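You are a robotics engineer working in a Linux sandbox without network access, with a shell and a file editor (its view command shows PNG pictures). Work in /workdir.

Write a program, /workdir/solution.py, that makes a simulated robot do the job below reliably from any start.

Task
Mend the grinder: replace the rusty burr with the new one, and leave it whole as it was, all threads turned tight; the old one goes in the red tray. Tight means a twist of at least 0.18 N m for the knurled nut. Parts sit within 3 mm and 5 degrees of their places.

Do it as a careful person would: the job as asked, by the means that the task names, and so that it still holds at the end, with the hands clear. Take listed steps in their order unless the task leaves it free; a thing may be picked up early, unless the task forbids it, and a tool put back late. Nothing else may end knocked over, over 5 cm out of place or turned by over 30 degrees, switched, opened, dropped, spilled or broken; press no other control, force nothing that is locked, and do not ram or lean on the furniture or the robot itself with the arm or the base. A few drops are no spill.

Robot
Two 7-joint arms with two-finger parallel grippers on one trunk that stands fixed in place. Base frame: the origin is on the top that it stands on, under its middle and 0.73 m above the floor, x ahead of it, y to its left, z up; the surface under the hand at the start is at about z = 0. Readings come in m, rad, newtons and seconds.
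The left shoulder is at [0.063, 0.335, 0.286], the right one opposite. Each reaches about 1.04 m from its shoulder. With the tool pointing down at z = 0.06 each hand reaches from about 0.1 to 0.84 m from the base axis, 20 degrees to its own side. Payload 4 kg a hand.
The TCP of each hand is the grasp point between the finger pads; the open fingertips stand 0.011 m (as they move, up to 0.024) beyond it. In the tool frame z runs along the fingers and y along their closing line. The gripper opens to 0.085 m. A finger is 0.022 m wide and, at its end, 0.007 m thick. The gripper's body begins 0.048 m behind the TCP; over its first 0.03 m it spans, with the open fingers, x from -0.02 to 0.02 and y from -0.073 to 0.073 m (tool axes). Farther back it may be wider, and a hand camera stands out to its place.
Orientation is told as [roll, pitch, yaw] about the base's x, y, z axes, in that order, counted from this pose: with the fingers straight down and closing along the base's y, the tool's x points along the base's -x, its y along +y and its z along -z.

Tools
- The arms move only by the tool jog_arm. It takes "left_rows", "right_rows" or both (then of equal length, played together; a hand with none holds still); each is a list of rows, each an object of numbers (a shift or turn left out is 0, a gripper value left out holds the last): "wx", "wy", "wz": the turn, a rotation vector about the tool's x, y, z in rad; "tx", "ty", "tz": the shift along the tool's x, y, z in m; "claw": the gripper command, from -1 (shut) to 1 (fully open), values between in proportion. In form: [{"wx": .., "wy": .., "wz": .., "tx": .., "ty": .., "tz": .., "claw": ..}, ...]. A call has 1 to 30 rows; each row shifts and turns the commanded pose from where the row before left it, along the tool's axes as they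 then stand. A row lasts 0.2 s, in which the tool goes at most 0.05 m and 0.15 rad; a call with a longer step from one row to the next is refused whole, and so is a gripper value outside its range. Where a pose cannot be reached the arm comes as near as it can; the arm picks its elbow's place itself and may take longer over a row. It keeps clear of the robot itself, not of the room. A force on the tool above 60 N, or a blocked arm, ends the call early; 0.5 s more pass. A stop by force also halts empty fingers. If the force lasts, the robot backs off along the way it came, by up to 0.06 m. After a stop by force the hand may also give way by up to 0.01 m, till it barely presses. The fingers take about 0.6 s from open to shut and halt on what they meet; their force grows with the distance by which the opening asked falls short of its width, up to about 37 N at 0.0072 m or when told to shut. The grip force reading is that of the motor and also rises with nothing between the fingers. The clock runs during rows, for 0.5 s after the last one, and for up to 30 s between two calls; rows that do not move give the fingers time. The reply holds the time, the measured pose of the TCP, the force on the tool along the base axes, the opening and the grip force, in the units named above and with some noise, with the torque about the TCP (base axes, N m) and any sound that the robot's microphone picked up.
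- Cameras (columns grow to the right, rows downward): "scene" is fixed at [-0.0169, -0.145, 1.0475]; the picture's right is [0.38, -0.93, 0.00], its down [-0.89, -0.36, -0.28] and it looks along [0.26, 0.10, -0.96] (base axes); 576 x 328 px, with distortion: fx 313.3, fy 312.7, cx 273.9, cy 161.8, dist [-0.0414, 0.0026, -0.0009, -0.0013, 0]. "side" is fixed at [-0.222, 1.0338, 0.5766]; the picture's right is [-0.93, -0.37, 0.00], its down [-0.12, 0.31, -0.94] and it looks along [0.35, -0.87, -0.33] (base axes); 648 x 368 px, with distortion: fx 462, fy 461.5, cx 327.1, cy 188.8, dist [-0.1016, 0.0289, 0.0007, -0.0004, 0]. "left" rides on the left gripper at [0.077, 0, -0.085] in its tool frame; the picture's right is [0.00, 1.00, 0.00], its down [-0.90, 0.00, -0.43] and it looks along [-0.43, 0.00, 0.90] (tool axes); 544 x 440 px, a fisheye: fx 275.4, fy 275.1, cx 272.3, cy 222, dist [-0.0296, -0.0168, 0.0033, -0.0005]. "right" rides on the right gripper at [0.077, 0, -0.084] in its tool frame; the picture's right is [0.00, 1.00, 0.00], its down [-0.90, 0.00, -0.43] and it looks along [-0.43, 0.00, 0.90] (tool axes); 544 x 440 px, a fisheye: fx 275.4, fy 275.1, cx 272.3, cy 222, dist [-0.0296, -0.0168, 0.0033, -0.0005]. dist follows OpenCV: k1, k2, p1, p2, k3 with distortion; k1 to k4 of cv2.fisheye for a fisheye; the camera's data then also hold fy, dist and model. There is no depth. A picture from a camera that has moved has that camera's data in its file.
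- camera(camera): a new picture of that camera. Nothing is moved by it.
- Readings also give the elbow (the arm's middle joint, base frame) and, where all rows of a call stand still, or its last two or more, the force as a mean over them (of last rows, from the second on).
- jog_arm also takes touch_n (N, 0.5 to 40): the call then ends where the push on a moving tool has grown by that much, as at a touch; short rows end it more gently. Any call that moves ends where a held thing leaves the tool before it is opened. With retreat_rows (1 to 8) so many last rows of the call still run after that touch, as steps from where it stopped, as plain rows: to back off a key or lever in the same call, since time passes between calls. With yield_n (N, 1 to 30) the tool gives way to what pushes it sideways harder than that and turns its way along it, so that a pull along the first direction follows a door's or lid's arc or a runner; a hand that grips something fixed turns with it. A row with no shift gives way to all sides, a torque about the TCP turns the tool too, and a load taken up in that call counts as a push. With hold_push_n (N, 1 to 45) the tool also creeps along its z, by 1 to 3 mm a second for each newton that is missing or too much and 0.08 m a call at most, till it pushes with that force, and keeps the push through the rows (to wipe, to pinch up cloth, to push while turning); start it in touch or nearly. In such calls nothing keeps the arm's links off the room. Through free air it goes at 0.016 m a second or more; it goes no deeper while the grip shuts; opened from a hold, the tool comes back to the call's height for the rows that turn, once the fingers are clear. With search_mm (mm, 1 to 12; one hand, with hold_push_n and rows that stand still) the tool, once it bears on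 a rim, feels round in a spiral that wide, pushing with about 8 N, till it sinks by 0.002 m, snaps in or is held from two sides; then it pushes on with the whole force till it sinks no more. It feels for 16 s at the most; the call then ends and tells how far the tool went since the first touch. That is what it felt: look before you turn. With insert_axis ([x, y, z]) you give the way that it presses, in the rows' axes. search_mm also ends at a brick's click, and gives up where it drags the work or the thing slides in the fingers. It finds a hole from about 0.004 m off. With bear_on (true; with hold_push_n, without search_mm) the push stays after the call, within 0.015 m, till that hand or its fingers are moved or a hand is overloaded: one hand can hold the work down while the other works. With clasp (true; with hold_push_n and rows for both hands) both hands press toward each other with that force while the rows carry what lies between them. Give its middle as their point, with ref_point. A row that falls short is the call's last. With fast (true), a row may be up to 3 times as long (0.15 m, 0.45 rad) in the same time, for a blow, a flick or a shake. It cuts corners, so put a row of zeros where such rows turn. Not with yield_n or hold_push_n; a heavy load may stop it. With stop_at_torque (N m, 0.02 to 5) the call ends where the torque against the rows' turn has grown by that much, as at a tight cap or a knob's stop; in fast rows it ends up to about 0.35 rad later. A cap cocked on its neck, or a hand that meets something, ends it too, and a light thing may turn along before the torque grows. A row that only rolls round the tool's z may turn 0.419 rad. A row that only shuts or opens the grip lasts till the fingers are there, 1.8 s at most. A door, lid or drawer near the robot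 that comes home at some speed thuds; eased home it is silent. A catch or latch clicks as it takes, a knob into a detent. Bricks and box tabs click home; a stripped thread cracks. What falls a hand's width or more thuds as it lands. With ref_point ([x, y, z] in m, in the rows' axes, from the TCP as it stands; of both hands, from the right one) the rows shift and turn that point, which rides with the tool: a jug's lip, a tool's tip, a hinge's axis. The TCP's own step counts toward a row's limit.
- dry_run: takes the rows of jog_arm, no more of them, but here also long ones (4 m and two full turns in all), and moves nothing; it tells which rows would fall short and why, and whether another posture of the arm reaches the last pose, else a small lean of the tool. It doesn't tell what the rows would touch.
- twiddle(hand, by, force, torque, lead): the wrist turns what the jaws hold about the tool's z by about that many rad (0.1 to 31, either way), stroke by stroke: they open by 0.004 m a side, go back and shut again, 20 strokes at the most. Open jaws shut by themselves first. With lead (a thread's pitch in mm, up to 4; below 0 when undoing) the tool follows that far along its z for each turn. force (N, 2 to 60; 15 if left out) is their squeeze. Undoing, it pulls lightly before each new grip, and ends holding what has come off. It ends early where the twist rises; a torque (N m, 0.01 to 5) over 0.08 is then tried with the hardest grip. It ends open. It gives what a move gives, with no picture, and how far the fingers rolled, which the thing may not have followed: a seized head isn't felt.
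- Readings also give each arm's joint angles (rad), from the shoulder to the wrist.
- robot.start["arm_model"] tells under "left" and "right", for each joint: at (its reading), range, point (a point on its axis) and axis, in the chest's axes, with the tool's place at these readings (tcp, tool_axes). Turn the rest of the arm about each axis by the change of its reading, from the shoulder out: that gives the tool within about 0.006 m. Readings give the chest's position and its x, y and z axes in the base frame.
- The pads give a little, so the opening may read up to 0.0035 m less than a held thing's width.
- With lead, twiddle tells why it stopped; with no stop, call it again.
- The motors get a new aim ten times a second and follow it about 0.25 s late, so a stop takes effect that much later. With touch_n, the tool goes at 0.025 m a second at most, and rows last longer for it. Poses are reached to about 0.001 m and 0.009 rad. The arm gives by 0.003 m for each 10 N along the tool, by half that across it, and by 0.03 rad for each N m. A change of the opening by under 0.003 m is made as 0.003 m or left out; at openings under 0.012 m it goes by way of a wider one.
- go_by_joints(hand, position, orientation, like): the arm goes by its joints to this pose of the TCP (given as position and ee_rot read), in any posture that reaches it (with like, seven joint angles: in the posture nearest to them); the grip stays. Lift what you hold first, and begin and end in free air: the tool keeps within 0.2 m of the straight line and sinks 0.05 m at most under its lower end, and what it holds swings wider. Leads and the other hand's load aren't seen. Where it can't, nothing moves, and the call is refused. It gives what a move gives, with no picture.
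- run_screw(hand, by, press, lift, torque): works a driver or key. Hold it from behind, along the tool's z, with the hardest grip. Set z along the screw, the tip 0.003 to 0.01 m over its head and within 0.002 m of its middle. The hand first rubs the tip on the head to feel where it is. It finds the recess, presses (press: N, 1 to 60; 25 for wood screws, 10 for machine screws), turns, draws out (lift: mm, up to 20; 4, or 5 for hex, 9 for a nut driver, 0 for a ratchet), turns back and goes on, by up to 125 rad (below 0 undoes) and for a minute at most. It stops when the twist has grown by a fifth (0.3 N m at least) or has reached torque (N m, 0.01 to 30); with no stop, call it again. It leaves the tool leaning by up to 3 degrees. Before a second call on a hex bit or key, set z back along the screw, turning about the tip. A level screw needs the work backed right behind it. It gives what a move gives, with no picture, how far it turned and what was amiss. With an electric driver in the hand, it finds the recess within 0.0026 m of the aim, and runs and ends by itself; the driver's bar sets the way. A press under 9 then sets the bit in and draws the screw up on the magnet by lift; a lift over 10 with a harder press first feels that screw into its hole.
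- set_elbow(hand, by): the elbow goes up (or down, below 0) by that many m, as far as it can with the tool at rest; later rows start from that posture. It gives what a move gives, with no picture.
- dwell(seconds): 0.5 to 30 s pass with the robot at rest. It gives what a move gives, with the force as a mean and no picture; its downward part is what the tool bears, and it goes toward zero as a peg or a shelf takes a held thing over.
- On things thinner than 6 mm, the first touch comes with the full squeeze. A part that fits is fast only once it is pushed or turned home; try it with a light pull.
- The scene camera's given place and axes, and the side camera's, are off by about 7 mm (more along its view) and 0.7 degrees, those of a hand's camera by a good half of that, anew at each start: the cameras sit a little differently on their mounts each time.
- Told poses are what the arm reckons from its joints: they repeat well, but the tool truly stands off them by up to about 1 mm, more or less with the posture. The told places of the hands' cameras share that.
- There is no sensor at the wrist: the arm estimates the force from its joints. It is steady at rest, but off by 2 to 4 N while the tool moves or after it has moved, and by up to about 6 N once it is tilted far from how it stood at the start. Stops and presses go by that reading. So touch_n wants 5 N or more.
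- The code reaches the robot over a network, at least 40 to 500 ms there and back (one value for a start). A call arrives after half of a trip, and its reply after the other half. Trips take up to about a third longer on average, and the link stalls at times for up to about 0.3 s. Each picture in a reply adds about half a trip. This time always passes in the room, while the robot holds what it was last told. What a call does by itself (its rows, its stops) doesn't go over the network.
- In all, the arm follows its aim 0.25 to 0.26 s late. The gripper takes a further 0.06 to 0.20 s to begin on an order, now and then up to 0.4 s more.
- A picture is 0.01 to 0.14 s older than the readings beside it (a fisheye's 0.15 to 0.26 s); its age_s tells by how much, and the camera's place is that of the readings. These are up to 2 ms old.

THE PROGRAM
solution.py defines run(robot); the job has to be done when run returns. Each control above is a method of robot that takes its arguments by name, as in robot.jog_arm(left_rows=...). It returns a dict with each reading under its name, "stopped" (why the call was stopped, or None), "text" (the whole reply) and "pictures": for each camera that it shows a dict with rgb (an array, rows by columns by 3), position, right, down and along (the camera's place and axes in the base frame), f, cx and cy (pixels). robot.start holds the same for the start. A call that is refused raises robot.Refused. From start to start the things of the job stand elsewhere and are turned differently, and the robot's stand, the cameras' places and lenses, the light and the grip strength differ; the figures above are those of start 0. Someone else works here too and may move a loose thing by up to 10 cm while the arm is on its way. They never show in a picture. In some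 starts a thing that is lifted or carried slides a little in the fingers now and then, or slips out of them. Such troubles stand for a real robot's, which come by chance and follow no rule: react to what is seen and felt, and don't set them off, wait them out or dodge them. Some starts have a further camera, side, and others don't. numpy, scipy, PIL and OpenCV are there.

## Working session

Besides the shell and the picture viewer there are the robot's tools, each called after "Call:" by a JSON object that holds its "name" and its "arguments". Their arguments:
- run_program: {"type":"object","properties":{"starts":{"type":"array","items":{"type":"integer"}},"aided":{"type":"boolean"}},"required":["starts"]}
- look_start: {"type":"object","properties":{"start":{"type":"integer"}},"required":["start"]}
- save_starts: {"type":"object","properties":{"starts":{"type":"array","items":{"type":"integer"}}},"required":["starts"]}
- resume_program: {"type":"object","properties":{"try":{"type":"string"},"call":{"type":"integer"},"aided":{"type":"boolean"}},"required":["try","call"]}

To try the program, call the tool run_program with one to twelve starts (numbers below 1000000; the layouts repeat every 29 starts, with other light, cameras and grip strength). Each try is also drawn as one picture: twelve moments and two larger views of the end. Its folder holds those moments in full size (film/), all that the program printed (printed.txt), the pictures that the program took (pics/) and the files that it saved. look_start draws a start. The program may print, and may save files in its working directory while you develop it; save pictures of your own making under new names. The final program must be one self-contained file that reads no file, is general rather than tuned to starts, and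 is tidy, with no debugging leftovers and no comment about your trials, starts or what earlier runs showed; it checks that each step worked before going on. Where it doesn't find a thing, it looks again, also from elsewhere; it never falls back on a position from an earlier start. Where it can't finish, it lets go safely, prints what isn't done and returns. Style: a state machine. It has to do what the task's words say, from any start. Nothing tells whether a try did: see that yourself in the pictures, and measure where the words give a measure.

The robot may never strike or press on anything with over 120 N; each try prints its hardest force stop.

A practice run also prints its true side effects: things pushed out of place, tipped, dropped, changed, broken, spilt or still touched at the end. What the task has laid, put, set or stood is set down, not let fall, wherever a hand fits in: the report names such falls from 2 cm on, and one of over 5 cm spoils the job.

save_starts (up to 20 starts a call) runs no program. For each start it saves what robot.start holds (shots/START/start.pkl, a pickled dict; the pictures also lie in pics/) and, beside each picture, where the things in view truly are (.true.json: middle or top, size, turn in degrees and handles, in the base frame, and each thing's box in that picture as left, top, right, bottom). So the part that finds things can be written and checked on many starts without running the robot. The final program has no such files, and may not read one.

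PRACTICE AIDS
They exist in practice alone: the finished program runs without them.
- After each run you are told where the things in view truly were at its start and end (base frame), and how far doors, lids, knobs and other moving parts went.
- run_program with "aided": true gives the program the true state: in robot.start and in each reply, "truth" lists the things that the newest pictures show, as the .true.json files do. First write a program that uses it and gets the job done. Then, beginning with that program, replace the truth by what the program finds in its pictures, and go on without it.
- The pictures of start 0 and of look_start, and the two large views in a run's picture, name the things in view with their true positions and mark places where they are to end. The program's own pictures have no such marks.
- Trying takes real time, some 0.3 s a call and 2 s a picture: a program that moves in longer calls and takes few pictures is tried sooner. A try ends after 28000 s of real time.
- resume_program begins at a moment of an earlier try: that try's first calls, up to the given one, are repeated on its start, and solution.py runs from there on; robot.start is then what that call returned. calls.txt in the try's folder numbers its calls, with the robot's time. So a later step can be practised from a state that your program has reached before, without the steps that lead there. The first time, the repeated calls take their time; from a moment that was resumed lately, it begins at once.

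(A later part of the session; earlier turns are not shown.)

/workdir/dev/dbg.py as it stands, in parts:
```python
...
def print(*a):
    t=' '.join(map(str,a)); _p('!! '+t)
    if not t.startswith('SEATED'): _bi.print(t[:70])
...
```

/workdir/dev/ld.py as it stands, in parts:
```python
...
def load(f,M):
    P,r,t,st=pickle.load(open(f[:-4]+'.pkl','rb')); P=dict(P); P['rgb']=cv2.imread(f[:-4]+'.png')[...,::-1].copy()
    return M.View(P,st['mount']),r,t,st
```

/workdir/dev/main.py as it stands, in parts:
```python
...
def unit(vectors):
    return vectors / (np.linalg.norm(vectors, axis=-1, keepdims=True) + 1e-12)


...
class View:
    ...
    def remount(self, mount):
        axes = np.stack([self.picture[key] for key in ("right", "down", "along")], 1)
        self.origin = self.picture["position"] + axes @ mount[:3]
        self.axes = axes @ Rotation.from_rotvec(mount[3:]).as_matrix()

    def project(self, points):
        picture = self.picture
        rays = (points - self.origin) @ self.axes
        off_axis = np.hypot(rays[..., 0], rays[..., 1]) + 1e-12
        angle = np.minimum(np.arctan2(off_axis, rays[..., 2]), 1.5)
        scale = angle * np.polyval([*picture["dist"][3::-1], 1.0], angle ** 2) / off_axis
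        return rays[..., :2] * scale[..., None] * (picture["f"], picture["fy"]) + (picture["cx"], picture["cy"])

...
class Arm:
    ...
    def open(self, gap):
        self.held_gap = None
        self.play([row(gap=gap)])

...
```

```bash
cd /workdir && grep -n "^==\|^!!" runs/015_start6/log.txt | head -20; awk '/== take_off held=None top=crank/{f=1} f{print; n++} n>75{exit}' runs/015_start6/log.txt | cut -c1-230
```

```text
1:== survey held=None top=nut call 0
14:== calibrate held=None top=nut call 12
30:== unscrew held=None top=nut call 27
78:== put_aside held=nut top=crank call 73
88:== take_off held=None top=crank call 81
96:== put_aside held=crank top=lid call 88
100:!! put_aside: the part left the fingers
101:== recover held=crank top=lid call 91
105:== search held=None top=lid call 94
185:!! search: the crank was not found
186:== recover held=None top=lid call 173
190:== search held=None top=lid call 176
272:!! search: the crank was not found
273:== recover held=None top=lid call 257
277:== search held=None top=lid call 260
433:!! search: the crank was not found
434:== recover held=None top=lid call 414
438:== search held=None top=lid call 417
527:!! search: the crank was not found
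528:== recover held=None top=lid call 505
== take_off held=None top=crank call 81
  #82 158s 6  [249.8,-119.4,226.9] h120 t0 F[-1,-1,0] g48.3 q[-0.3,0.6,-1.7,0.5]
  #83 160s 5  [278.6,5.1,226.7] h92 t0 F[0,1,-1] g48.3 q[0.2,0.6,-1.2,0.0]
  #84 161s 2  [278.9,3.9,217.2] h92 t0 F[1,1,-1] g43.3 q[0.2,0.6,-1.2,0.0]
  #85 162s 3  [279.0,4.3,177.2] h92 t-0 F[1,1,0] g43.3 q[0.3,0.6,-1.1,-0.0]
  #86 164s 1  [279.1,4.2,177.3] h92 t-0 F[1,0,0] g20.8 q[0.3,0.6,-1.1,-0.0]
  #87 165s 5  [279.2,4.0,197.7] h92 t-0 F[0,0,-1] g20.8 q[0.2,0.6,-1.2,-0.0]
  #88 166s 2  [278.9,4.5,231.0] h92 t-0 F[1,2,-1] g20.8 q[0.2,0.6,-1.2,0.0]
== put_aside held=crank top=lid call 88
   .free_spot [150.0,140.0,0.0] 100
  #90 168s 6  [150.0,141.3,228.9] h100 t-0 F[0,-1,0] g0.0 q[0.8,0.7,-1.1,-0.2] STOP:heard: thud | stopped in row 6 (right hand): the held thing left the tool; the commanded pose is now the measured one
  #91 169s dwel {seconds: 0.5} [150.1,141.1,228.7] h100 t-0 F[0,0,0] g0.0 q[0.8,0.7,-1.1,-0.2]
!! put_aside: the part left the fingers
== recover held=crank top=lid call 91
  #92 170s 1  [150.1,141.1,228.7] h100 t-0 F[0,-1,0] g42.8 q[0.8,0.7,-1.1,-0.2]
  #93 172s 3  [149.7,140.5,301.2] h100 t-0 F[0,2,-1] g42.8 q[0.8,0.7,-1.1,-0.1]
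  #94 176s go_b  [319.8,-39.9,340.2] h111 t-0 F[-2,1,1] g42.8 q[0.8,0.2,-0.1,1.1]
== search held=None top=lid call 94
  #95 178s 7  [278.8,3.0,225.6] h110 t42 F[-1,0,-2] g60.1 q[0.2,0.3,-0.2,2.1]
  #96 v013 grinder crank[0.04,0.249,0.013] y-31.0 t77; knurled nut[0.25,-0.119,0.008] y-89.0 t0;
  #97 180s 7  [265.2,42.3,225.2] h110 t-0 F[0,0,-1] g60.1 q[1.2,0.4,0.1,0.9]
  #98 v014
   .crank_heading -0.3 0
   .match_on_shaft crank [273.3,-0.3,154.0] h-0 l0 q0.15 e-0
  #99 182s go_b  [320.3,-40.0,340.4] h111 t0 F[2,0,-1] g60.1 q[0.8,0.2,-0.0,1.1]
  #100 185s 9  [319.9,-300.1,299.9] h150 t42 F[-3,-1,0] g84.8 q[-0.4,0.4,-0.3,2.7]
  #101 v015
  #102 187s 8  [379.7,-49.2,300.3] h170 t42 F[-2,-2,-1] g84.8 q[0.2,0.8,-0.5,2.3]
  #103 v016
  #104 190s 8  [280.7,-99.9,299.8] h115 t42 F[-1,-2,0] g84.8 q[-0.2,0.1,-0.3,2.1]
  #105 v017
  #106 192s 7  [238.0,119.5,300.8] h86 t42 F[-1,-2,-2] g84.8 q[0.5,0.1,-0.5,1.1]
  #107 193s 2  [239.5,120.2,300.5] h85 t42 F[-2,-2,-1] g84.8 q[0.5,0.1,-0.5,1.1]
  #108 v018
   .changed_spots [[80,226],[268,216],[-2,262],[214,164],[218,120],[226,-412]]
  #110 196s 7  [79.9,226.2,226.9] h110 t42 F[0,-1,0] g84.8 q[0.9,0.4,-0.6,1.2]
  #111 197s 5  [80.0,225.8,99.9] h110 t42 F[0,-1,-1] g84.8 q[0.8,0.9,-0.8,1.3]
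  #112 v019
  #113 dry8 right hand would fall short: row 4,5,6,7,8 (row 4: the arm would meet the other arm; short by 0.0 m and 0.471 rad; another posture of the arm reaches the last pose)
  #114 dry9 right hand would fall short: row 4,5,6,7,8,9 (row 4: the arm would meet the other arm; short by 0.0 m and 0.244 rad; another posture of the arm reaches the last pose)
  #115 dry8 right hand would fall short: row 4,5,6,7,8 (row 4: the arm would meet the other arm; short by 0.0 m and 0.471 rad; another posture of the arm reaches the last pose)
  #116 dry9 right hand would fall short: row 4,5,6,7,8,9 (row 4: the arm would meet the other arm; short by 0.0 m and 0.244 rad; another posture of the arm reaches the last pose)
  #117 dry8 right hand would fall short: row 4,5,6,7,8 (row 4: the arm would meet the other arm; short by 0.0 m and 0.471 rad; another posture of the arm reaches the last pose)
  #118 dry9 right hand would fall short: row 4,5,6,7,8,9 (row 4: the arm would meet the other arm; short by 0.0 m and 0.244 rad; another posture of the arm reaches the last pose)
  #119 dry7 right hand would fall short: row 4,5,6,7 (row 4: the arm would meet the other arm; short by 0.003 m and 0.489 rad; another posture of the arm reaches the last pose)
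  #120 dry8 right hand would fall short: row 4,5,6,7,8 (row 4: the arm would meet the other arm; short by 0.001 m and 0.244 rad; another posture of the arm reaches the last pose)
   .resting crank [68.6,149.6,7.0] h0 l0 q0.28 e12
   .crank_heading 87.8 5
  #122 200s 5  [80.7,225.9,227.6] h110 t42 F[-1,-2,0] g84.8 q[0.9,0.4,-0.6,1.2]
  #123 202s 6  [268.2,215.6,226.5] h110 t42 F[-2,-3,-1] g84.8 q[0.5,0.6,-0.6,1.4]
  #124 204s 5  [267.8,215.9,99.5] h110 t42 F[0,-2,-1] g84.8 q[0.5,0.9,-0.7,1.7]
  #125 v020
  #127 206s 5  [267.3,215.6,227.9] h110 t42 F[-1,-2,1] g84.8 q[0.5,0.6,-0.6,1.4]
  #128 208s 8  [268.0,216.0,226.7] h110 t-11 F[0,1,-1] g84.8 q[1.3,0.8,0.1,0.7]
  #129 209s 5  [268.1,215.6,99.9] h110 t-11 F[1,1,0] g84.8 q[1.3,1.0,0.0,0.6]
  #130 v021
   .resting crank [221.4,271.4,11.0] h0 l0 q0.19 e7
  #131 dry5 right hand would fall short: row 3,4,5 (row 3: the arm would meet the other arm; short by 0.006 m and 0.035 rad; another posture of the arm reaches the last pose)
  #132 dry5 right hand would fall short: row 3,4,5 (row 3: the arm would meet the other arm; short by 0.033 m and 0.192 rad; another posture of the arm reaches the last pose)
  #133 dry5 right hand would fall short: row 3,4,5 (row 3: the arm would meet the other arm; short by 0.006 m and 0.035 rad; another posture of the arm reaches the last pose)
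  #134 dry5 right hand would fall short: row 3,4,5 (row 3: the arm would meet the other arm; short by 0.033 m and 0.192 rad; another posture of the arm reaches the last pose)
  #135 dry5 right hand would fall short: row 3,4,5 (row 3: the arm would meet the other arm; short by 0.006 m and 0.035 rad; another posture of the arm reaches the last pose)
  #136 dry5 right hand would fall short: row 3,4,5 (row 3: the arm would meet the other arm; short by 0.033 m and 0.192 rad; another posture of the arm reaches the last pose)
  #137 dry4 right hand would fall short: row 3,4 (row 3: the arm would meet the other arm; short by 0.009 m and 0.035 rad; another posture of the arm reaches the last pose)
  #138 dry4 right hand would fall short: row 3,4 (row 3: the arm would meet the other arm; short by 0.036 m and 0.209 rad; another posture of the arm reaches the last pose)
  #139 dry5 right hand would fall short: row 2,3,4,5 (row 2: the arm would meet the other arm; short by 0.021 m and 0.14 rad; no clear posture reaches the last pose from here; it does with the tool turned by [
  #140 dry5 right hand would fall short: row 2,3,4,5 (row 2: the arm would meet the other arm; short by 0.021 m and 0.14 rad; no clear posture reaches the last pose from here; it does with the tool turned by [
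  #141 dry5 right hand would fall short: row 2,3,4,5 (row 2: the arm would meet the other arm; short by 0.021 m and 0.14 rad; no clear posture reaches the last pose from here; it does with the tool turned by [
  #142 dry4 right hand would fall short: row 2,3,4 (row 2: the arm would meet the other arm; short by 0.017 m and 0.105 rad; another posture of the arm reaches the last pose)
  #144 213s 5  [268.0,215.2,227.5] h110 t-11 F[0,0,2] g84.8 q[1.3,0.9,0.1,0.7]
  #145 215s 9  [213.9,164.1,227.1] h90 t42 F[-2,-1,-1] g84.8 q[0.5,0.4,-0.7,1.2]
  #146 217s 5  [213.5,164.3,98.7] h90 t42 F[-1,-2,-2] g84.8 q[0.4,0.9,-0.9,1.3]
  #147 v022
  #149 219s 5  [213.7,164.1,228.0] h90 t42 F[1,-1,-2] g84.8 q[0.5,0.4,-0.7,1.2]
  #150 222s 9  [214.0,164.0,227.3] h110 t-11 F[1,0,0] g84.8 q[1.4,0.7,0.1,0.6]
  #151 223s 5  [213.8,164.0,99.1] h110 t-11 F[-2,0,0] g84.8 q[1.4,0.8,0.1,0.6]
```

```bash
cd /workdir && grep -n "^==\|^!!\|^   \.\(rest\|match\|close\|changed\|loose\|share\)" runs/015_start1/log.txt | cut -c1-170; grep -h SEATED runs/015_start*/log.txt | sort | awk '{printf "%s; ", $0}' | sed 's/!! SEATED //g'
```

```text
1:== survey held=None top=nut call 0
12:== calibrate held=None top=nut call 10
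28:== unscrew held=None top=nut call 25
70:== put_aside held=nut top=crank call 65
80:== take_off held=None top=crank call 73
92:== put_aside held=crank top=lid call 84
102:== take_off held=None top=lid call 92
114:== put_aside held=lid top=hopper call 102
126:== take_off held=None top=hopper call 111
141:== put_aside held=hopper top=ring burr call 124
153:== take_off held=None top=ring burr call 133
166:== put_aside held=ring burr top=rusty burr call 144
178:== take_off held=None top=rusty burr call 153
189:== discard held=rusty burr top=None call 162
206:== pick_up held=None top=None call 176
210:   .close_look new burr [256.3,226.3,19.0] h0 l0 q0.27
215:   .close_look new burr [257.2,225.5,19.0] h0 l0 q0.22
220:!! pick_up: the fingers shut to 0 mm,not 15 mm
221:== recover held=None top=None call 189
225:== pick_up held=None top=None call 192
229:   .close_look new burr [252.4,228.6,19.0] h0 l0 q0.25
234:!! pick_up: the fingers shut to 0 mm,not 15 mm
235:== recover held=None top=None call 200
239:== pick_up held=None top=None call 203
243:   .close_look new burr [256.4,226.1,19.0] h0 l0 q0.23
248:!! pick_up: the fingers shut to 0 mm,not 15 mm
249:== recover held=None top=None call 211
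253:== pick_up held=None top=None call 214
257:   .close_look None q0.17
258:!! pick_up: the new burr is not where it was
259:== recover held=None top=None call 218
263:== search held=None top=None call 221
274:   .changed_spots [[314,182],[328,298],[324,342],[344,250],[380,342],[402,202]]
322:   .resting new burr [317.4,201.6,11.7] h185 l106 q0.27 e14
786:!! search: the new burr was not found
787:== recover held=None top=None call 742
791:== search held=None top=None call 745
801:   .changed_spots [[314,182],[328,298],[324,342],[380,340],[402,200],[226,-48]]
814:   .resting new burr [344.4,164.0,11.7] h185 l106 q0.19 e8
826:   .resting new burr [304.4,285.2,11.7] h6 l106 q0.20 e13
839:   .resting new burr [341.6,345.4,11.7] h206 l106 q0.16 e1
904:   .resting new burr [381.2,334.8,11.7] h-9 l106 q0.24 e11
914:   .resting new burr [396.4,193.2,11.7] h179 l106 q0.14 e-1
923:   .resting new burr [214.0,-22.0,11.7] h287 l106 q0.16 e2
932:   .resting new burr [247.4,255.5,19.0] h0 l0 q0.30 e39
933:   .resting nut [249.4,249.5,12.0] h0 l180 q0.19 e14
934:   .resting crank [246.4,258.5,11.0] h0 l0 q0.20 e10
935:   .resting lid [216.0,260.5,30.3] h174 l90 q0.21 e24
936:   .resting hopper [239.4,261.5,30.5] h185 l90 q0.24 e28
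937:   .resting ring burr [221.4,277.9,16.0] h0 l0 q0.19 e26
938:   .share 0.00
939:   .share 0.00
948:   .resting new burr [247.8,254.5,19.0] h0 l0 q0.33 e45
949:   .resting nut [247.2,253.1,12.0] h0 l180 q0.21 e18
950:   .resting crank [247.2,251.1,11.0] h0 l0 q0.18 e6
951:   .resting lid [217.2,264.7,30.3] h200 l90 q0.20 e24
952:   .resting hopper [236.2,270.5,29.0] h0 l180 q0.19 e41
953:   .resting ring burr [270.8,263.5,26.4] h186 l90 q0.21 e21
954:   .share 0.00
955:   .share 0.00
956:== pick_up held=None top=None call 901
965:   .resting new burr [247.8,254.5,19.0] h0 l0 q0.32 e43
966:   .resting nut [247.8,252.9,12.0] h0 l180 q0.20 e15
967:   .resting crank [246.8,251.5,11.0] h0 l0 q0.18 e5
968:   .resting lid [215.6,259.9,30.3] h21 l90 q0.20 e20
969:   .resting hopper [236.2,270.5,29.0] h0 l180 q0.19 e35
970:   .resting ring burr [273.2,263.5,26.4] h1 l90 q0.20 e18
971:   .share 0.00
972:   .share 0.00
977:   .close_look new burr [247.1,253.6,19.0] h0 l0 q0.30
984:== fit held=new burr top=None call 921
1006:   .match_on_shaft new burr [321.8,99.0,83.0] h0 l0 q0.31 e42
1007:!! SEATED new burr 0.31 [-0.4  0.  -2. ]
1008:== pick_up held=None top=new burr call 939
1012:   .close_look ring burr [170.5,-80.9,12.0] h140 l0 q0.56
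1019:== fit held=ring burr top=new burr call 948
1037:   .match_on_shaft ring burr [322.0,98.4,80.0] h0 l0 q0.39 e126
1038:!! SEATED ring burr 0.39 [ 0.  -0.6 -2. ]
1039:== pick_up held=None top=ring burr call 963
1043:   .close_look hopper [310.9,-98.7,25.0] h110 l0 q0.36
1050:== fit held=hopper top=ring burr call 972
1069:   .match_on_shaft hopper [323.0,98.4,116.2] h0 l0 q0.37 e170
1070:!! SEATED hopper 0.37 [ 1.  -0.6  4.2]
1071:== pick_up held=None top=hopper call 988
1075:   .close_look lid [193.1,19.6,9.5] h120 l0 q0.38
1080:!! pick_up: the fingers shut to 20 mm,not 53 mm
1081:== recover held=None top=hopper call 996
1085:== pick_up held=None top=hopper call 999
1089:   .close_look None q0.16
1090:!! pick_up: the lid is not where it was
1091:== recover held=None top=hopper call 1003
1095:== search held=None top=hopper call 1006
1105:   .changed_spots [[318,182],[136,4],[326,340],[326,288],[258,248],[368,178]]
1156:   .resting lid [309.0,208.0,26.3] h140 l90 q0.25 e22
1637:!! search: the lid was not found
1638:== recover held=None top=hopper call 1546
1642:== search held=None top=hopper call 1549
1652:   .changed_spots [[318,184],[138,0],[326,340],[328,294],[258,246],[368,178]]
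1665:   .resting lid [308.4,218.2,26.3] h-1 l90 q0.16 e5
1675:   .resting lid [141.6,2.4,9.5] h0 l0 q0.38 e103
1676:   .resting nut [159.8,-4.2,8.0] h0 l180 q0.19 e14
1677:   .resting crank [138.6,1.0,7.0] h0 l0 q0.19 e6
1678:   .resting rusty burr [158.6,-6.6,15.0] h0 l0 q0.20 e13
1679:== pick_up held=None top=hopper call 1583
1689:   .resting lid [141.6,2.4,9.5] h0 l0 q0.36 e95
1690:   .resting nut [159.4,-3.4,13.0] h325 l90 q0.21 e12
1691:   .resting crank [141.6,1.0,7.0] h0 l0 q0.21 e10
1692:   .resting rusty burr [159.6,-4.6,15.0] h0 l0 q0.20 e14
1697:   .close_look lid [141.2,1.4,9.5] h0 l0 q0.36
1704:== fit held=lid top=hopper call 1604
1725:   .match_on_shaft lid [321.9,99.4,140.3] h0 l0 q0.37 e104
1726:!! SEATED lid 0.37 [ 0.   0.4 -0.2]
1727:== pick_up held=None top=lid call 1621
1732:   .close_look crank [170.7,99.4,7.0] h111 l0 q0.38
1739:== fit held=crank top=lid call 1630
1761:   .match_on_shaft crank [322.3,99.6,161.6] h110 l0 q0.25 e17
1762:!! SEATED crank 0.25 [0.4 0.6 4.6]
1763:== turn_crank held=None top=crank call 1647
1781:== pick_up held=None top=crank call 1662
1785:   .close_look nut [270.3,-20.9,8.0] h110 l0 q0.35
1792:== fit held=nut top=crank call 1671
1811:   .match_on_shaft nut [321.8,100.0,179.6] h0 l0 q0.38 e44
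1812:!! SEATED nut 0.38 [0.  1.  0.6]
1813:== screw_on held=None top=nut call 1687
1878:== tighten held=None top=nut call 1743
1884:== inspect held=None top=nut call 1748
1897:!! done
crank 0.25 [0.4 0.6 4.6]; crank 0.28 [0.4 0.4 0.2]; crank 0.3 [0.  0.4 0. ]; crank 0.3 [0.  0.8 0.8]; crank 0.33 [-0.4  0.4  0.2]; hopper 0.37 [ 1.  -0.6  4.2]; hopper 0.42 [ 0.  -0.4 -0.4]; hopper 0.42 [0.  0.4 0.2]; hopper 0.43 [ 0.6  0.  -0.6]; hopper 0.44 [ 0.4 -0.4  0.6]; lid 0.37 [ 0.   0.4 -0.2]; lid 0.4 [ 0.   0.  -0.6]; lid 0.41 [ 0.4  0.  -0.4]; lid 0.41 [ 0.4 -1.  -0.8]; lid 0.42 [ 0.  -0.4  0.6]; new burr 0.29 [0.  0.6 0.2]; new burr 0.3 [ 0.  -0.6  8.8]; new burr 0.31 [-0.4  0.  -2. ]; new burr 0.31 [0.4 0.  1. ]; new burr 0.32 [-0.4  0.4  1.4]; nut 0.33 [-0.4 -0.8 -0.2]; nut 0.34 [ 0.4  0.  -0.8]; nut 0.35 [ 0.   0.4 -0.2]; nut 0.37 [-0.6  0.4  0.4]; nut 0.38 [0.  1.  0.6]; ring burr 0.39 [ 0.  -0.6 -2. ]; ring burr 0.39 [ 0.4  0.6 -0.2]; ring burr 0.39 [-0.4  0.4 -0.6]; ring burr 0.39 [-0.4  0.6 -0.8]; ring burr 0.43 [-0.6  0.  -0.4]; 
```

```bash
cd /workdir && sed -n '206,219p;1071,1090p' runs/015_start1/log.txt | cut -c1-200; cat dev/ld.py dev/mont.py; ls runs/015_start1 | head -5; python - <<'E'
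import pickle
d=pickle.load(open('/workdir/runs/015_start1/job0176.pkl','rb'))
print(d['dish'],d['tray'],d['mount'])
E
```

```text
== pick_up held=None top=None call 176
  #178 293s 14  [245.3,234.7,227.9] h80 t42 F[0,2,1] g36.7 q[0.9,0.4,-0.4,-0.0]
  #179 295s 5  [243.4,235.0,94.4] h80 t42 F[0,2,1] g36.7 q[1.1,0.7,-0.1,-0.1]
  #180 v027
   .close_look new burr [256.3,226.3,19.0] h0 l0 q0.27
  #182 297s 5  [243.8,235.2,226.6] h80 t42 F[0,1,1] g36.7 q[0.9,0.4,-0.4,-0.1]
  #183 299s 4  [252.6,219.2,227.2] h60 t42 F[-1,2,0] g36.7 q[1.6,0.4,0.4,-0.7]
  #184 300s 5  [252.3,219.0,95.0] h60 t42 F[-2,1,1] g36.7 q[1.8,0.7,0.6,-0.8]
  #185 v028
   .close_look new burr [257.2,225.5,19.0] h0 l0 q0.22
  #186 302s 3  [253.3,218.7,65.0] h60 t42 F[0,1,3] g36.7 q[1.7,0.8,0.6,-0.8]
  #187 303s 3 {touch_n: 12} [253.0,218.8,51.7] h60 t42 F[0,2,3] g36.7 q[1.7,0.9,0.6,-0.8]
  #188 304s 1  [253.1,218.8,51.6] h60 t42 F[0,1,3] g0.0 q[1.7,0.9,0.6,-0.8]
  #189 306s 3  [253.1,218.8,51.7] h60 t42 F[0,1,3] g0.0 q[1.7,0.9,0.6,-0.8]
== pick_up held=None top=hopper call 988
  #990 762s 7  [195.7,14.3,226.8] h120 t42 F[0,2,-1] g75.6 q[-0.3,0.4,-1.1,1.8]
  #991 763s 5  [195.0,14.9,87.5] h120 t42 F[0,2,-1] g75.6 q[-0.1,0.9,-1.0,1.9]
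  #992 v076
   .close_look lid [193.1,19.6,9.5] h120 l0 q0.38
  #993 765s 3  [195.4,14.6,47.2] h120 t42 F[-1,3,0] g75.6 q[-0.0,1.0,-0.9,1.9]
  #994 766s 4 {touch_n: 12} [194.6,14.6,32.4] h120 t42 F[0,3,9] g75.9 q[-0.0,1.1,-0.9,1.9]
  #995 772s 1  [198.4,15.0,33.2] h120 t42 F[1,3,10] g19.6 q[-0.0,1.1,-0.9,1.9]
  #996 773s 3  [198.4,15.0,33.2] h120 t42 F[1,3,10] g19.6 q[-0.0,1.1,-0.9,1.9]
!! pick_up: the fingers shut to 20 mm,not 53 mm
== recover held=None top=hopper call 996
  #997 775s 1  [198.5,15.0,33.2] h120 t42 F[-1,3,0] g47.9 q[-0.0,1.1,-0.9,1.9]
  #998 778s 9  [197.7,16.5,295.3] h120 t42 F[0,4,-3] g47.9 q[-0.5,0.3,-1.3,1.7]
  #999 782s go_b  [320.2,-40.0,339.9] h111 t0 F[-2,0,-2] g47.9 q[0.8,0.2,-0.1,1.1]
== pick_up held=None top=hopper call 999
  #1001 784s 7  [196.3,14.8,227.1] h135 t42 F[0,3,-1] g47.9 q[0.2,0.4,-0.5,2.1]
  #1002 786s 5  [196.5,15.3,87.3] h135 t42 F[-1,3,0] g74.8 q[0.2,0.7,-0.5,2.4]
  #1003 v077 hopper lid[0.14,0.002,0.01] y71.0 t0;
   .close_look None q0.16
!! pick_up: the lid is not where it was
import pickle,glob,sys,numpy as np,cv2
sys.path.insert(0,'/workdir/dev')
def load(f,M):
    P,r,t,st=pickle.load(open(f[:-4]+'.pkl','rb')); P=dict(P); P['rgb']=cv2.imread(f[:-4]+'.png')[...,::-1].copy()
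    return M.View(P,st['mount']),r,t,st
import sys,cv2,numpy as np
# mont.py out cols scale files...
out,cols,sc=sys.argv[1],int(sys.argv[2]),float(sys.argv[3])
ims=[]
for f in sys.argv[4:]:
    crop=None
    if '@' in f: f,crop=f.split('@')
    im=cv2.imread(f)
    if crop: a,b,c,d=map(int,crop.split(',')); im=im[b:d,a:c]
    im=cv2.resize(im,None,fx=sc,fy=sc,interpolation=cv2.INTER_CUBIC if sc>1 else cv2.INTER_AREA)
    cv2.putText(im,f.split('/')[-1][:-4],(4,14),0,0.5,(0,255,255),1)
    ims.append(im)
h=max(i.shape[0] for i in ims);w=max(i.shape[1] for i in ims)
W=np.zeros((h*((len(ims)+cols-1)//cols),w*cols,3),np.uint8)
for k,i in enumerate(ims): W[h*(k//cols):h*(k//cols)+i.shape[0],w*(k%cols):w*(k%cols)+i.shape[1]]=i
cv2.imwrite(out,W)
calls.txt
film
film.png
first.pkl
job0000.pkl
[0.24558972 0.24303452 0.        ] [ 0.22469788 -0.28094934  0.        ] [ 0.00260151 -0.00137399 -0.0045092  -0.00245175  0.00236733 -0.00432675]
```

```bash
cd /workdir && python dev/mont.py /tmp/m.png 3 1.0 runs/015_start1/v027.png runs/015_start1/v076.png runs/015_start1/v077.png runs/015_start6/v019.png runs/015_start6/v018.png runs/015_start1/v004.png
```

```text
(no output)
```

View /tmp/m.png

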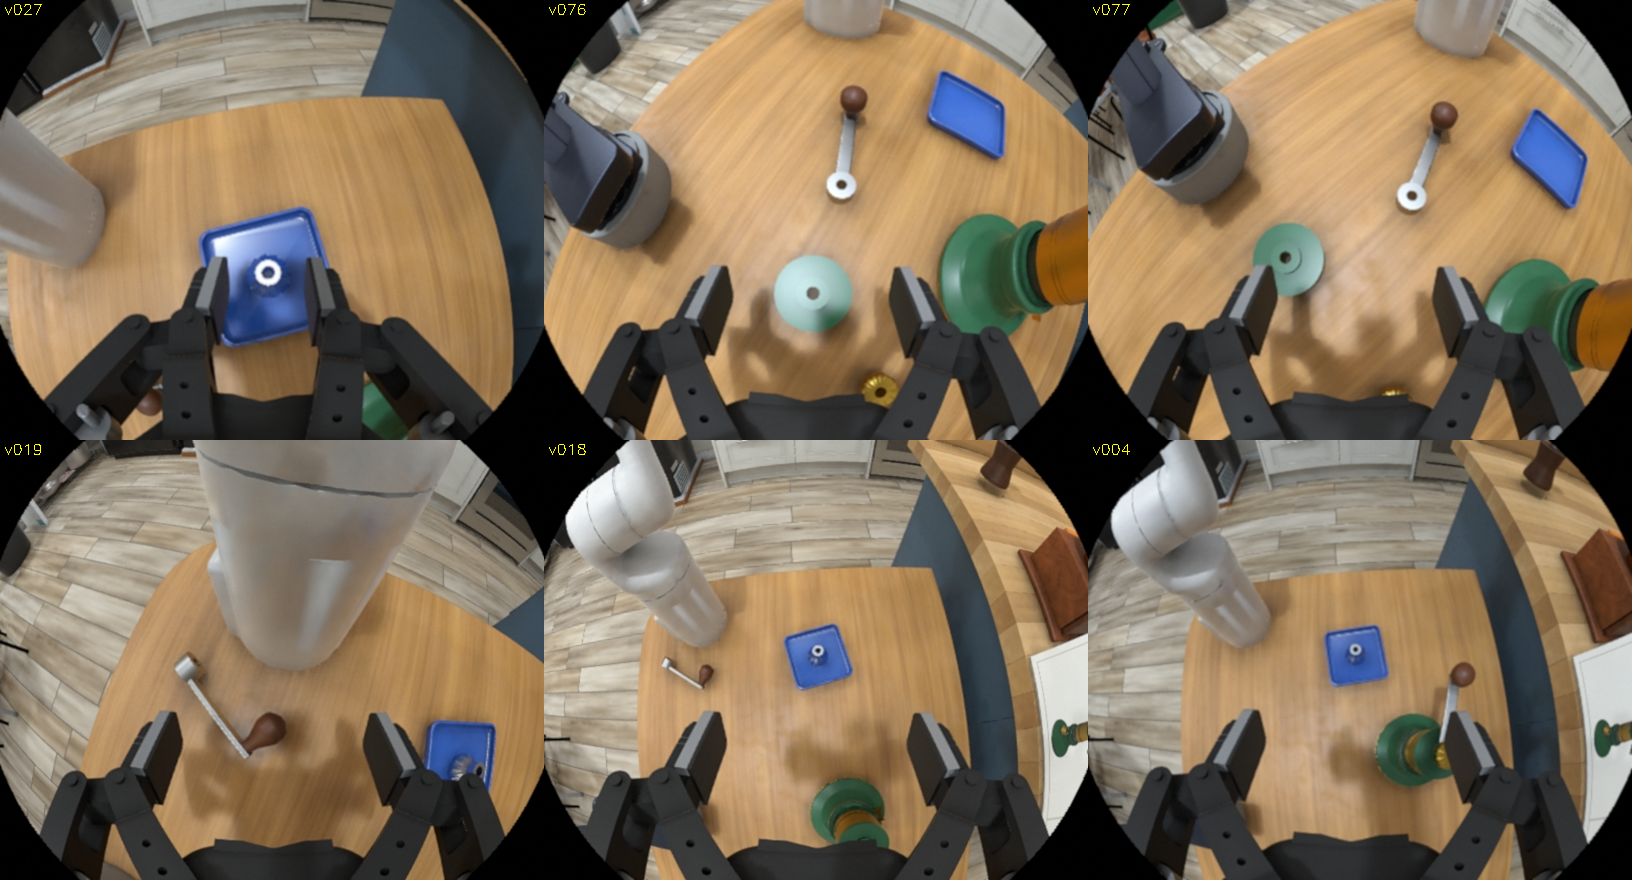

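```bash
cd /workdir && python dev/mont.py /tmp/m.png 3 3.5 runs/015_start6/v019.png@160,195,300,335 runs/015_start1/v076.png@235,75,375,215 runs/015_start6/v010.png@130,130,410,410; python dev/mont.py /tmp/m2.png 3 1 runs/015_start6/v008.png runs/015_start6/v009.png runs/015_start6/v010.png; python - <<'E'
import json,glob
for f in sorted(glob.glob('/workdir/shots/0/pics/*scene*.true.json'))[:1]:
    d=json.load(open(f)); 
    for t in (d if isinstance(d,list) else d.get('things',d)):
        if 'crank' in str(t) : print(t)
E
python - <<'E'
import pickle
P,r,t,st=pickle.load(open('/workdir/runs/015_start6/v019.pkl','rb'))
print([x for x in t if 'grinder crank' in x['name']])
P,r,t,st=pickle.load(open('/workdir/runs/015_start1/v076.pkl','rb'))
print([x for x in t if 'grinder crank' in x['name']])
E
```

```text
{'name': 'grinder crank', 'centre': [0.352, 0.088, 0.17], 'size': [0.097, 0.023, 0.04], 'yaw': 14.0, 'tilt': 0, 'foot_top_z': [0.15, 0.19], 'box': [247, 88, 258, 122]}
{'name': 'coffee mill crank', 'centre': [0.648, 0.27, 0.358], 'handles': [[0.675, 0.27, 0.371]], 'moves': 'turns', 'axis': [0.0, 0.0, -1.0], 'pivot': [0.59, 0.27, 0.335], 'now': -0.0, 'shut_open': [0.0, 360.0], 'box': [217, -18, 225, -12]}
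{'name': 'pepper mill crank', 'centre': [0.585, 0.51, 0.314], 'handles': [[0.6, 0.51, 0.326]], 'moves': 'turns', 'axis': [0.0, 0.0, -1.0], 'pivot': [0.55, 0.51, 0.29], 'now': 0.0, 'shut_open': [0.0, 360.0], 'box': [142, -17, 150, -13]}
[{'name': 'grinder crank', 'centre': [0.04, 0.249, 0.013], 'size': [0.097, 0.023, 0.04], 'yaw': -31.0, 'tilt': 77, 'foot_top_z': [-0.006, 0.031]}]
[{'name': 'grinder crank', 'centre': [0.157, 0.136, 0.02], 'size': [0.097, 0.023, 0.04], 'yaw': 111.0, 'tilt': 0, 'foot_top_z': [0.0, 0.04]}]
```

View /tmp/m2.png

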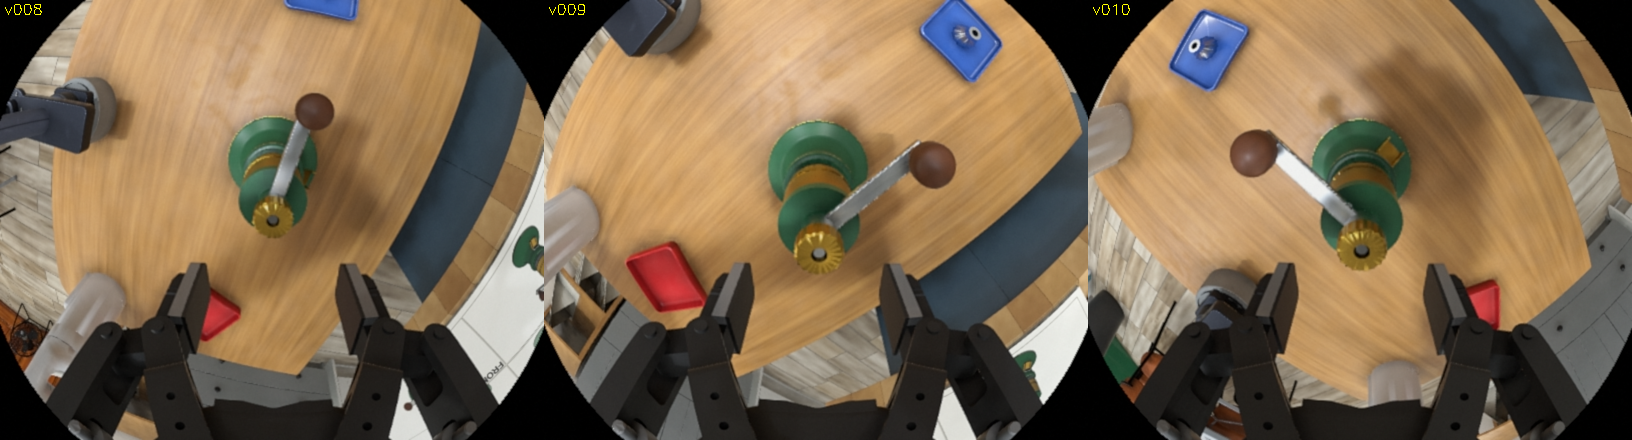

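```bash
cd /workdir && cat > /tmp/ov.py <<'E'
import sys; sys.path.insert(0,'/workdir/dev')
import main as M, numpy as np, cv2
from ld import load
from scipy.spatial.transform import Rotation as R
def draw(v,Rm,foot,size=150,sc=5):
    c=v.project(foot+Rm@[0.04,0,0.015]); l,t=int(c[0]-size/2),int(c[1]-size/2)
    im=cv2.resize(v.picture['rgb'][t:t+size,l:l+size,::-1],None,fx=sc,fy=sc,interpolation=cv2.INTER_CUBIC)
    a=np.arange(0,6.28,0.2); P=[]
    for z in (0,0.014): P+=list(np.c_[0.0108*np.cos(a),0.0108*np.sin(a),0*a+z])
    for y in (-.0055,.0055):
        for z in (0,0.004): P+=[(x,y,z) for x in np.arange(0.012,0.081,0.004)]
    P=foot+np.array(P)@Rm.T
    k=foot+Rm@[0.075,0,0.0285]; e=M.unit(v.origin-k); u=M.unit(np.cross(e,[1,0.1,0])); w=np.cross(e,u)
    P=np.r_[P,k+0.0115*(np.cos(a)[:,None]*u+np.sin(a)[:,None]*w)]
    for p in v.project(P): cv2.circle(im,tuple(((p-(l,t)+0.5)*sc).astype(int)),1,(0,255,0),-1)
    return im
v,_,_,_=load('/workdir/runs/015_start6/v019.png',M)
Rm=R.from_euler('xz',[-77,-31],degrees=True).as_matrix()
a=draw(v,Rm,np.array([0.04,0.249,0.013])-Rm@[0.0378,0,0.02])
v,_,t,st=load('/workdir/runs/015_start6/v010.png',M); v.remount(load('/workdir/runs/015_start6/v019.png',M)[3]['mount'])
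Rm=R.from_euler('z',92,degrees=True).as_matrix()
b=draw(v,Rm,load('/workdir/runs/015_start6/v019.png',M)[3]['roll_axis']+[0,0,0.15],size=187,sc=4)
cv2.imwrite('/tmp/m.png',np.hstack([a[:748],b[:748]]))
E
python /tmp/ov.py
```

```text
(no output)
```

View /tmp/m.png

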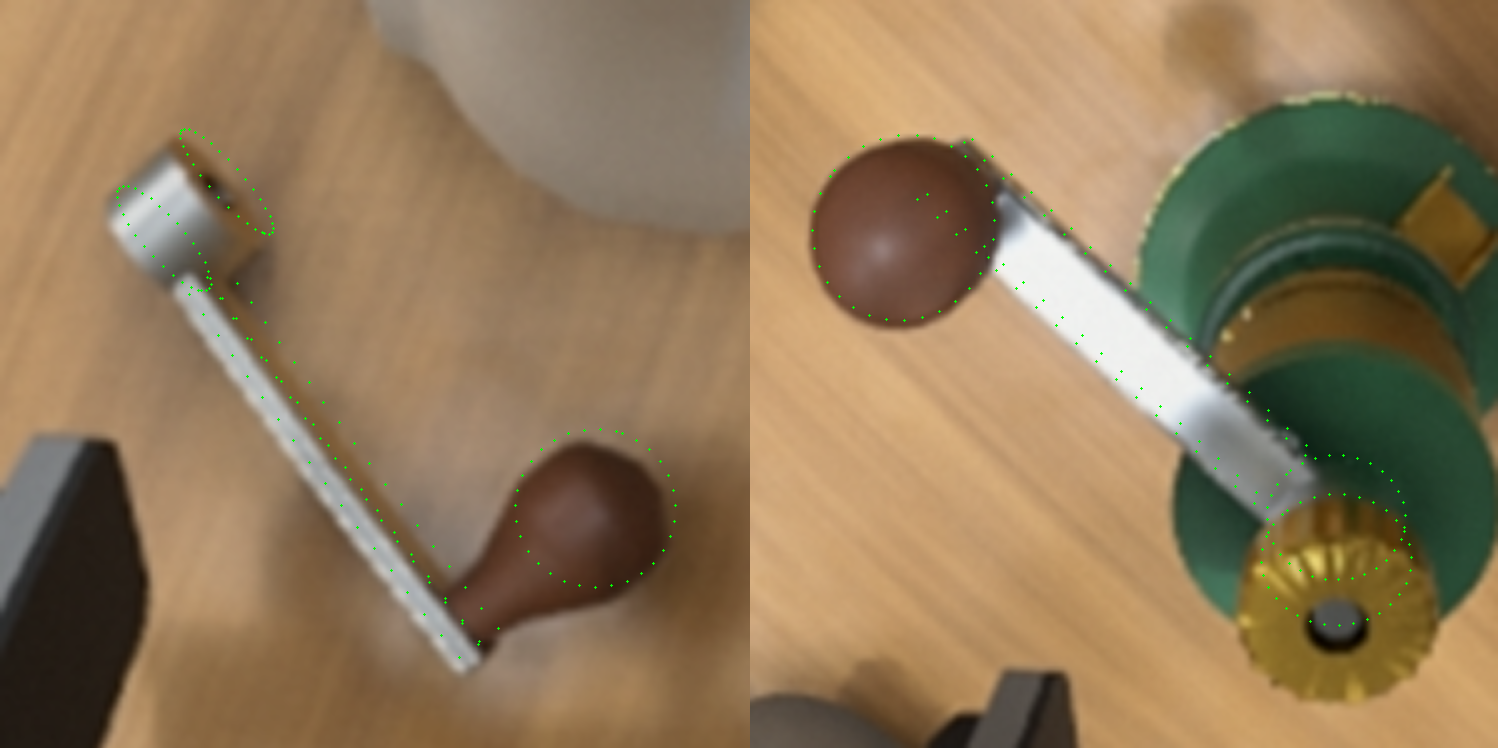

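```bash
cd /workdir && ls shots | wc -l && python dev/mont.py /tmp/m.png 8 0.42 $(for i in $(seq 0 28); do ls shots/$i/pics/*left.png 2>/dev/null| head -1; done); python - <<'E'
import pickle,glob,numpy as np
for i in range(0,29,4):
    try: d=pickle.load(open(f'/workdir/shots/{i}/start.pkl','rb'))
    except Exception as e: print(i,e); continue
    print(i,d['left_position'],np.round(d['left_joint angles'],2),list(d['pictures']), d['pictures'].get('side',{}).get('position'))
print(d['arm_model']['left'])
E
```

```text
40
0 [0.3333, 0.1727, 0.4308] [ 0.49  0.01 -0.03  1.45  0.    1.68  2.63] ['scene', 'right', 'left', 'side'] [-0.222   1.0338  0.5766]
4 [0.3644, 0.0941, 0.3354] [ 0.4   0.2  -0.32  1.56  0.06  1.4   2.42] ['scene', 'right', 'left', 'side'] [ 0.3364 -0.837   0.4668]
8 [0.421, 0.1849, 0.3766] [ 0.01  0.21 -0.47  1.42  0.09  1.53  2.66] ['scene', 'right', 'left', 'side'] [-0.2526 -1.071   0.4666]
12 [0.3591, 0.1126, 0.4366] [ 0.58  0.14 -0.05  1.29  0.01  1.71  2.51] ['scene', 'right', 'left', 'side'] [-0.5672 -0.8499  0.6431]
16 [0.4912, 0.3896, 0.3669] [ 0.45  0.36  0.9   1.34 -0.28  1.57 -2.73] ['scene', 'right', 'left', 'side'] [ 0.3063 -0.8349  0.5586]
20 [0.3228, 0.1933, 0.4356] [ 0.48 -0.04  0.    1.48  0.    1.7   2.67] ['scene', 'right', 'left', 'side'] [-0.5384 -0.8214  0.6446]
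24 [0.339, 0.163, 0.3998] [ 0.28  0.04 -0.26  1.53  0.01  1.58  2.6 ] ['scene', 'right', 'left', 'side'] [ 0.0328 -0.8253  0.464 ]
28 [0.3681, 0.078, 0.3712] [ 0.4   0.22 -0.36  1.41  0.08  1.52  2.38] ['scene', 'right', 'left', 'side'] [ 0.5842 -0.7293  0.4338]
{'at': [0.40492, 0.22305, -0.36233, 1.41372, 0.07871, 1.51966, 2.37801], 'range': [[-3.05433, 3.05433], [-2.19911, 2.19911], [-3.05433, 3.05433], [0.03491, 2.53073], [-3.05433, 3.05433], [-2.04204, 2.04204], [-3.05433, 3.05433]], 'point': [[0.06, 0.33, -0.1283], [0.0621, 0.3349, 0.0], [0.1074, 0.3225, 0.2052], [0.1458, 0.2995, 0.4109], [0.2919, 0.1511, 0.4006], [0.3683, 0.0778, 0.3951], [0.3681, 0.0778, 0.2276]], 'axis': [[0.0, 0.0, -1.0], [0.3939, 0.9192, 0.0], [0.2034, -0.0872, 0.9752], [0.686, 0.7234, -0.0784], [0.7218, -0.6901, -0.0519], [0.6911, 0.7228, 0.0002], [-0.0004, 0.0006, -1.0]], 'slides': [False, False, False, False, False, False, False], 'tcp': [0.368, 0.0779, 0.0856], 'tool_axes': [[-1.0, -0.0007, 0.0004], [-0.0007, 1.0, 0.0006], [-0.0004, 0.0006, -1.0]]}
```

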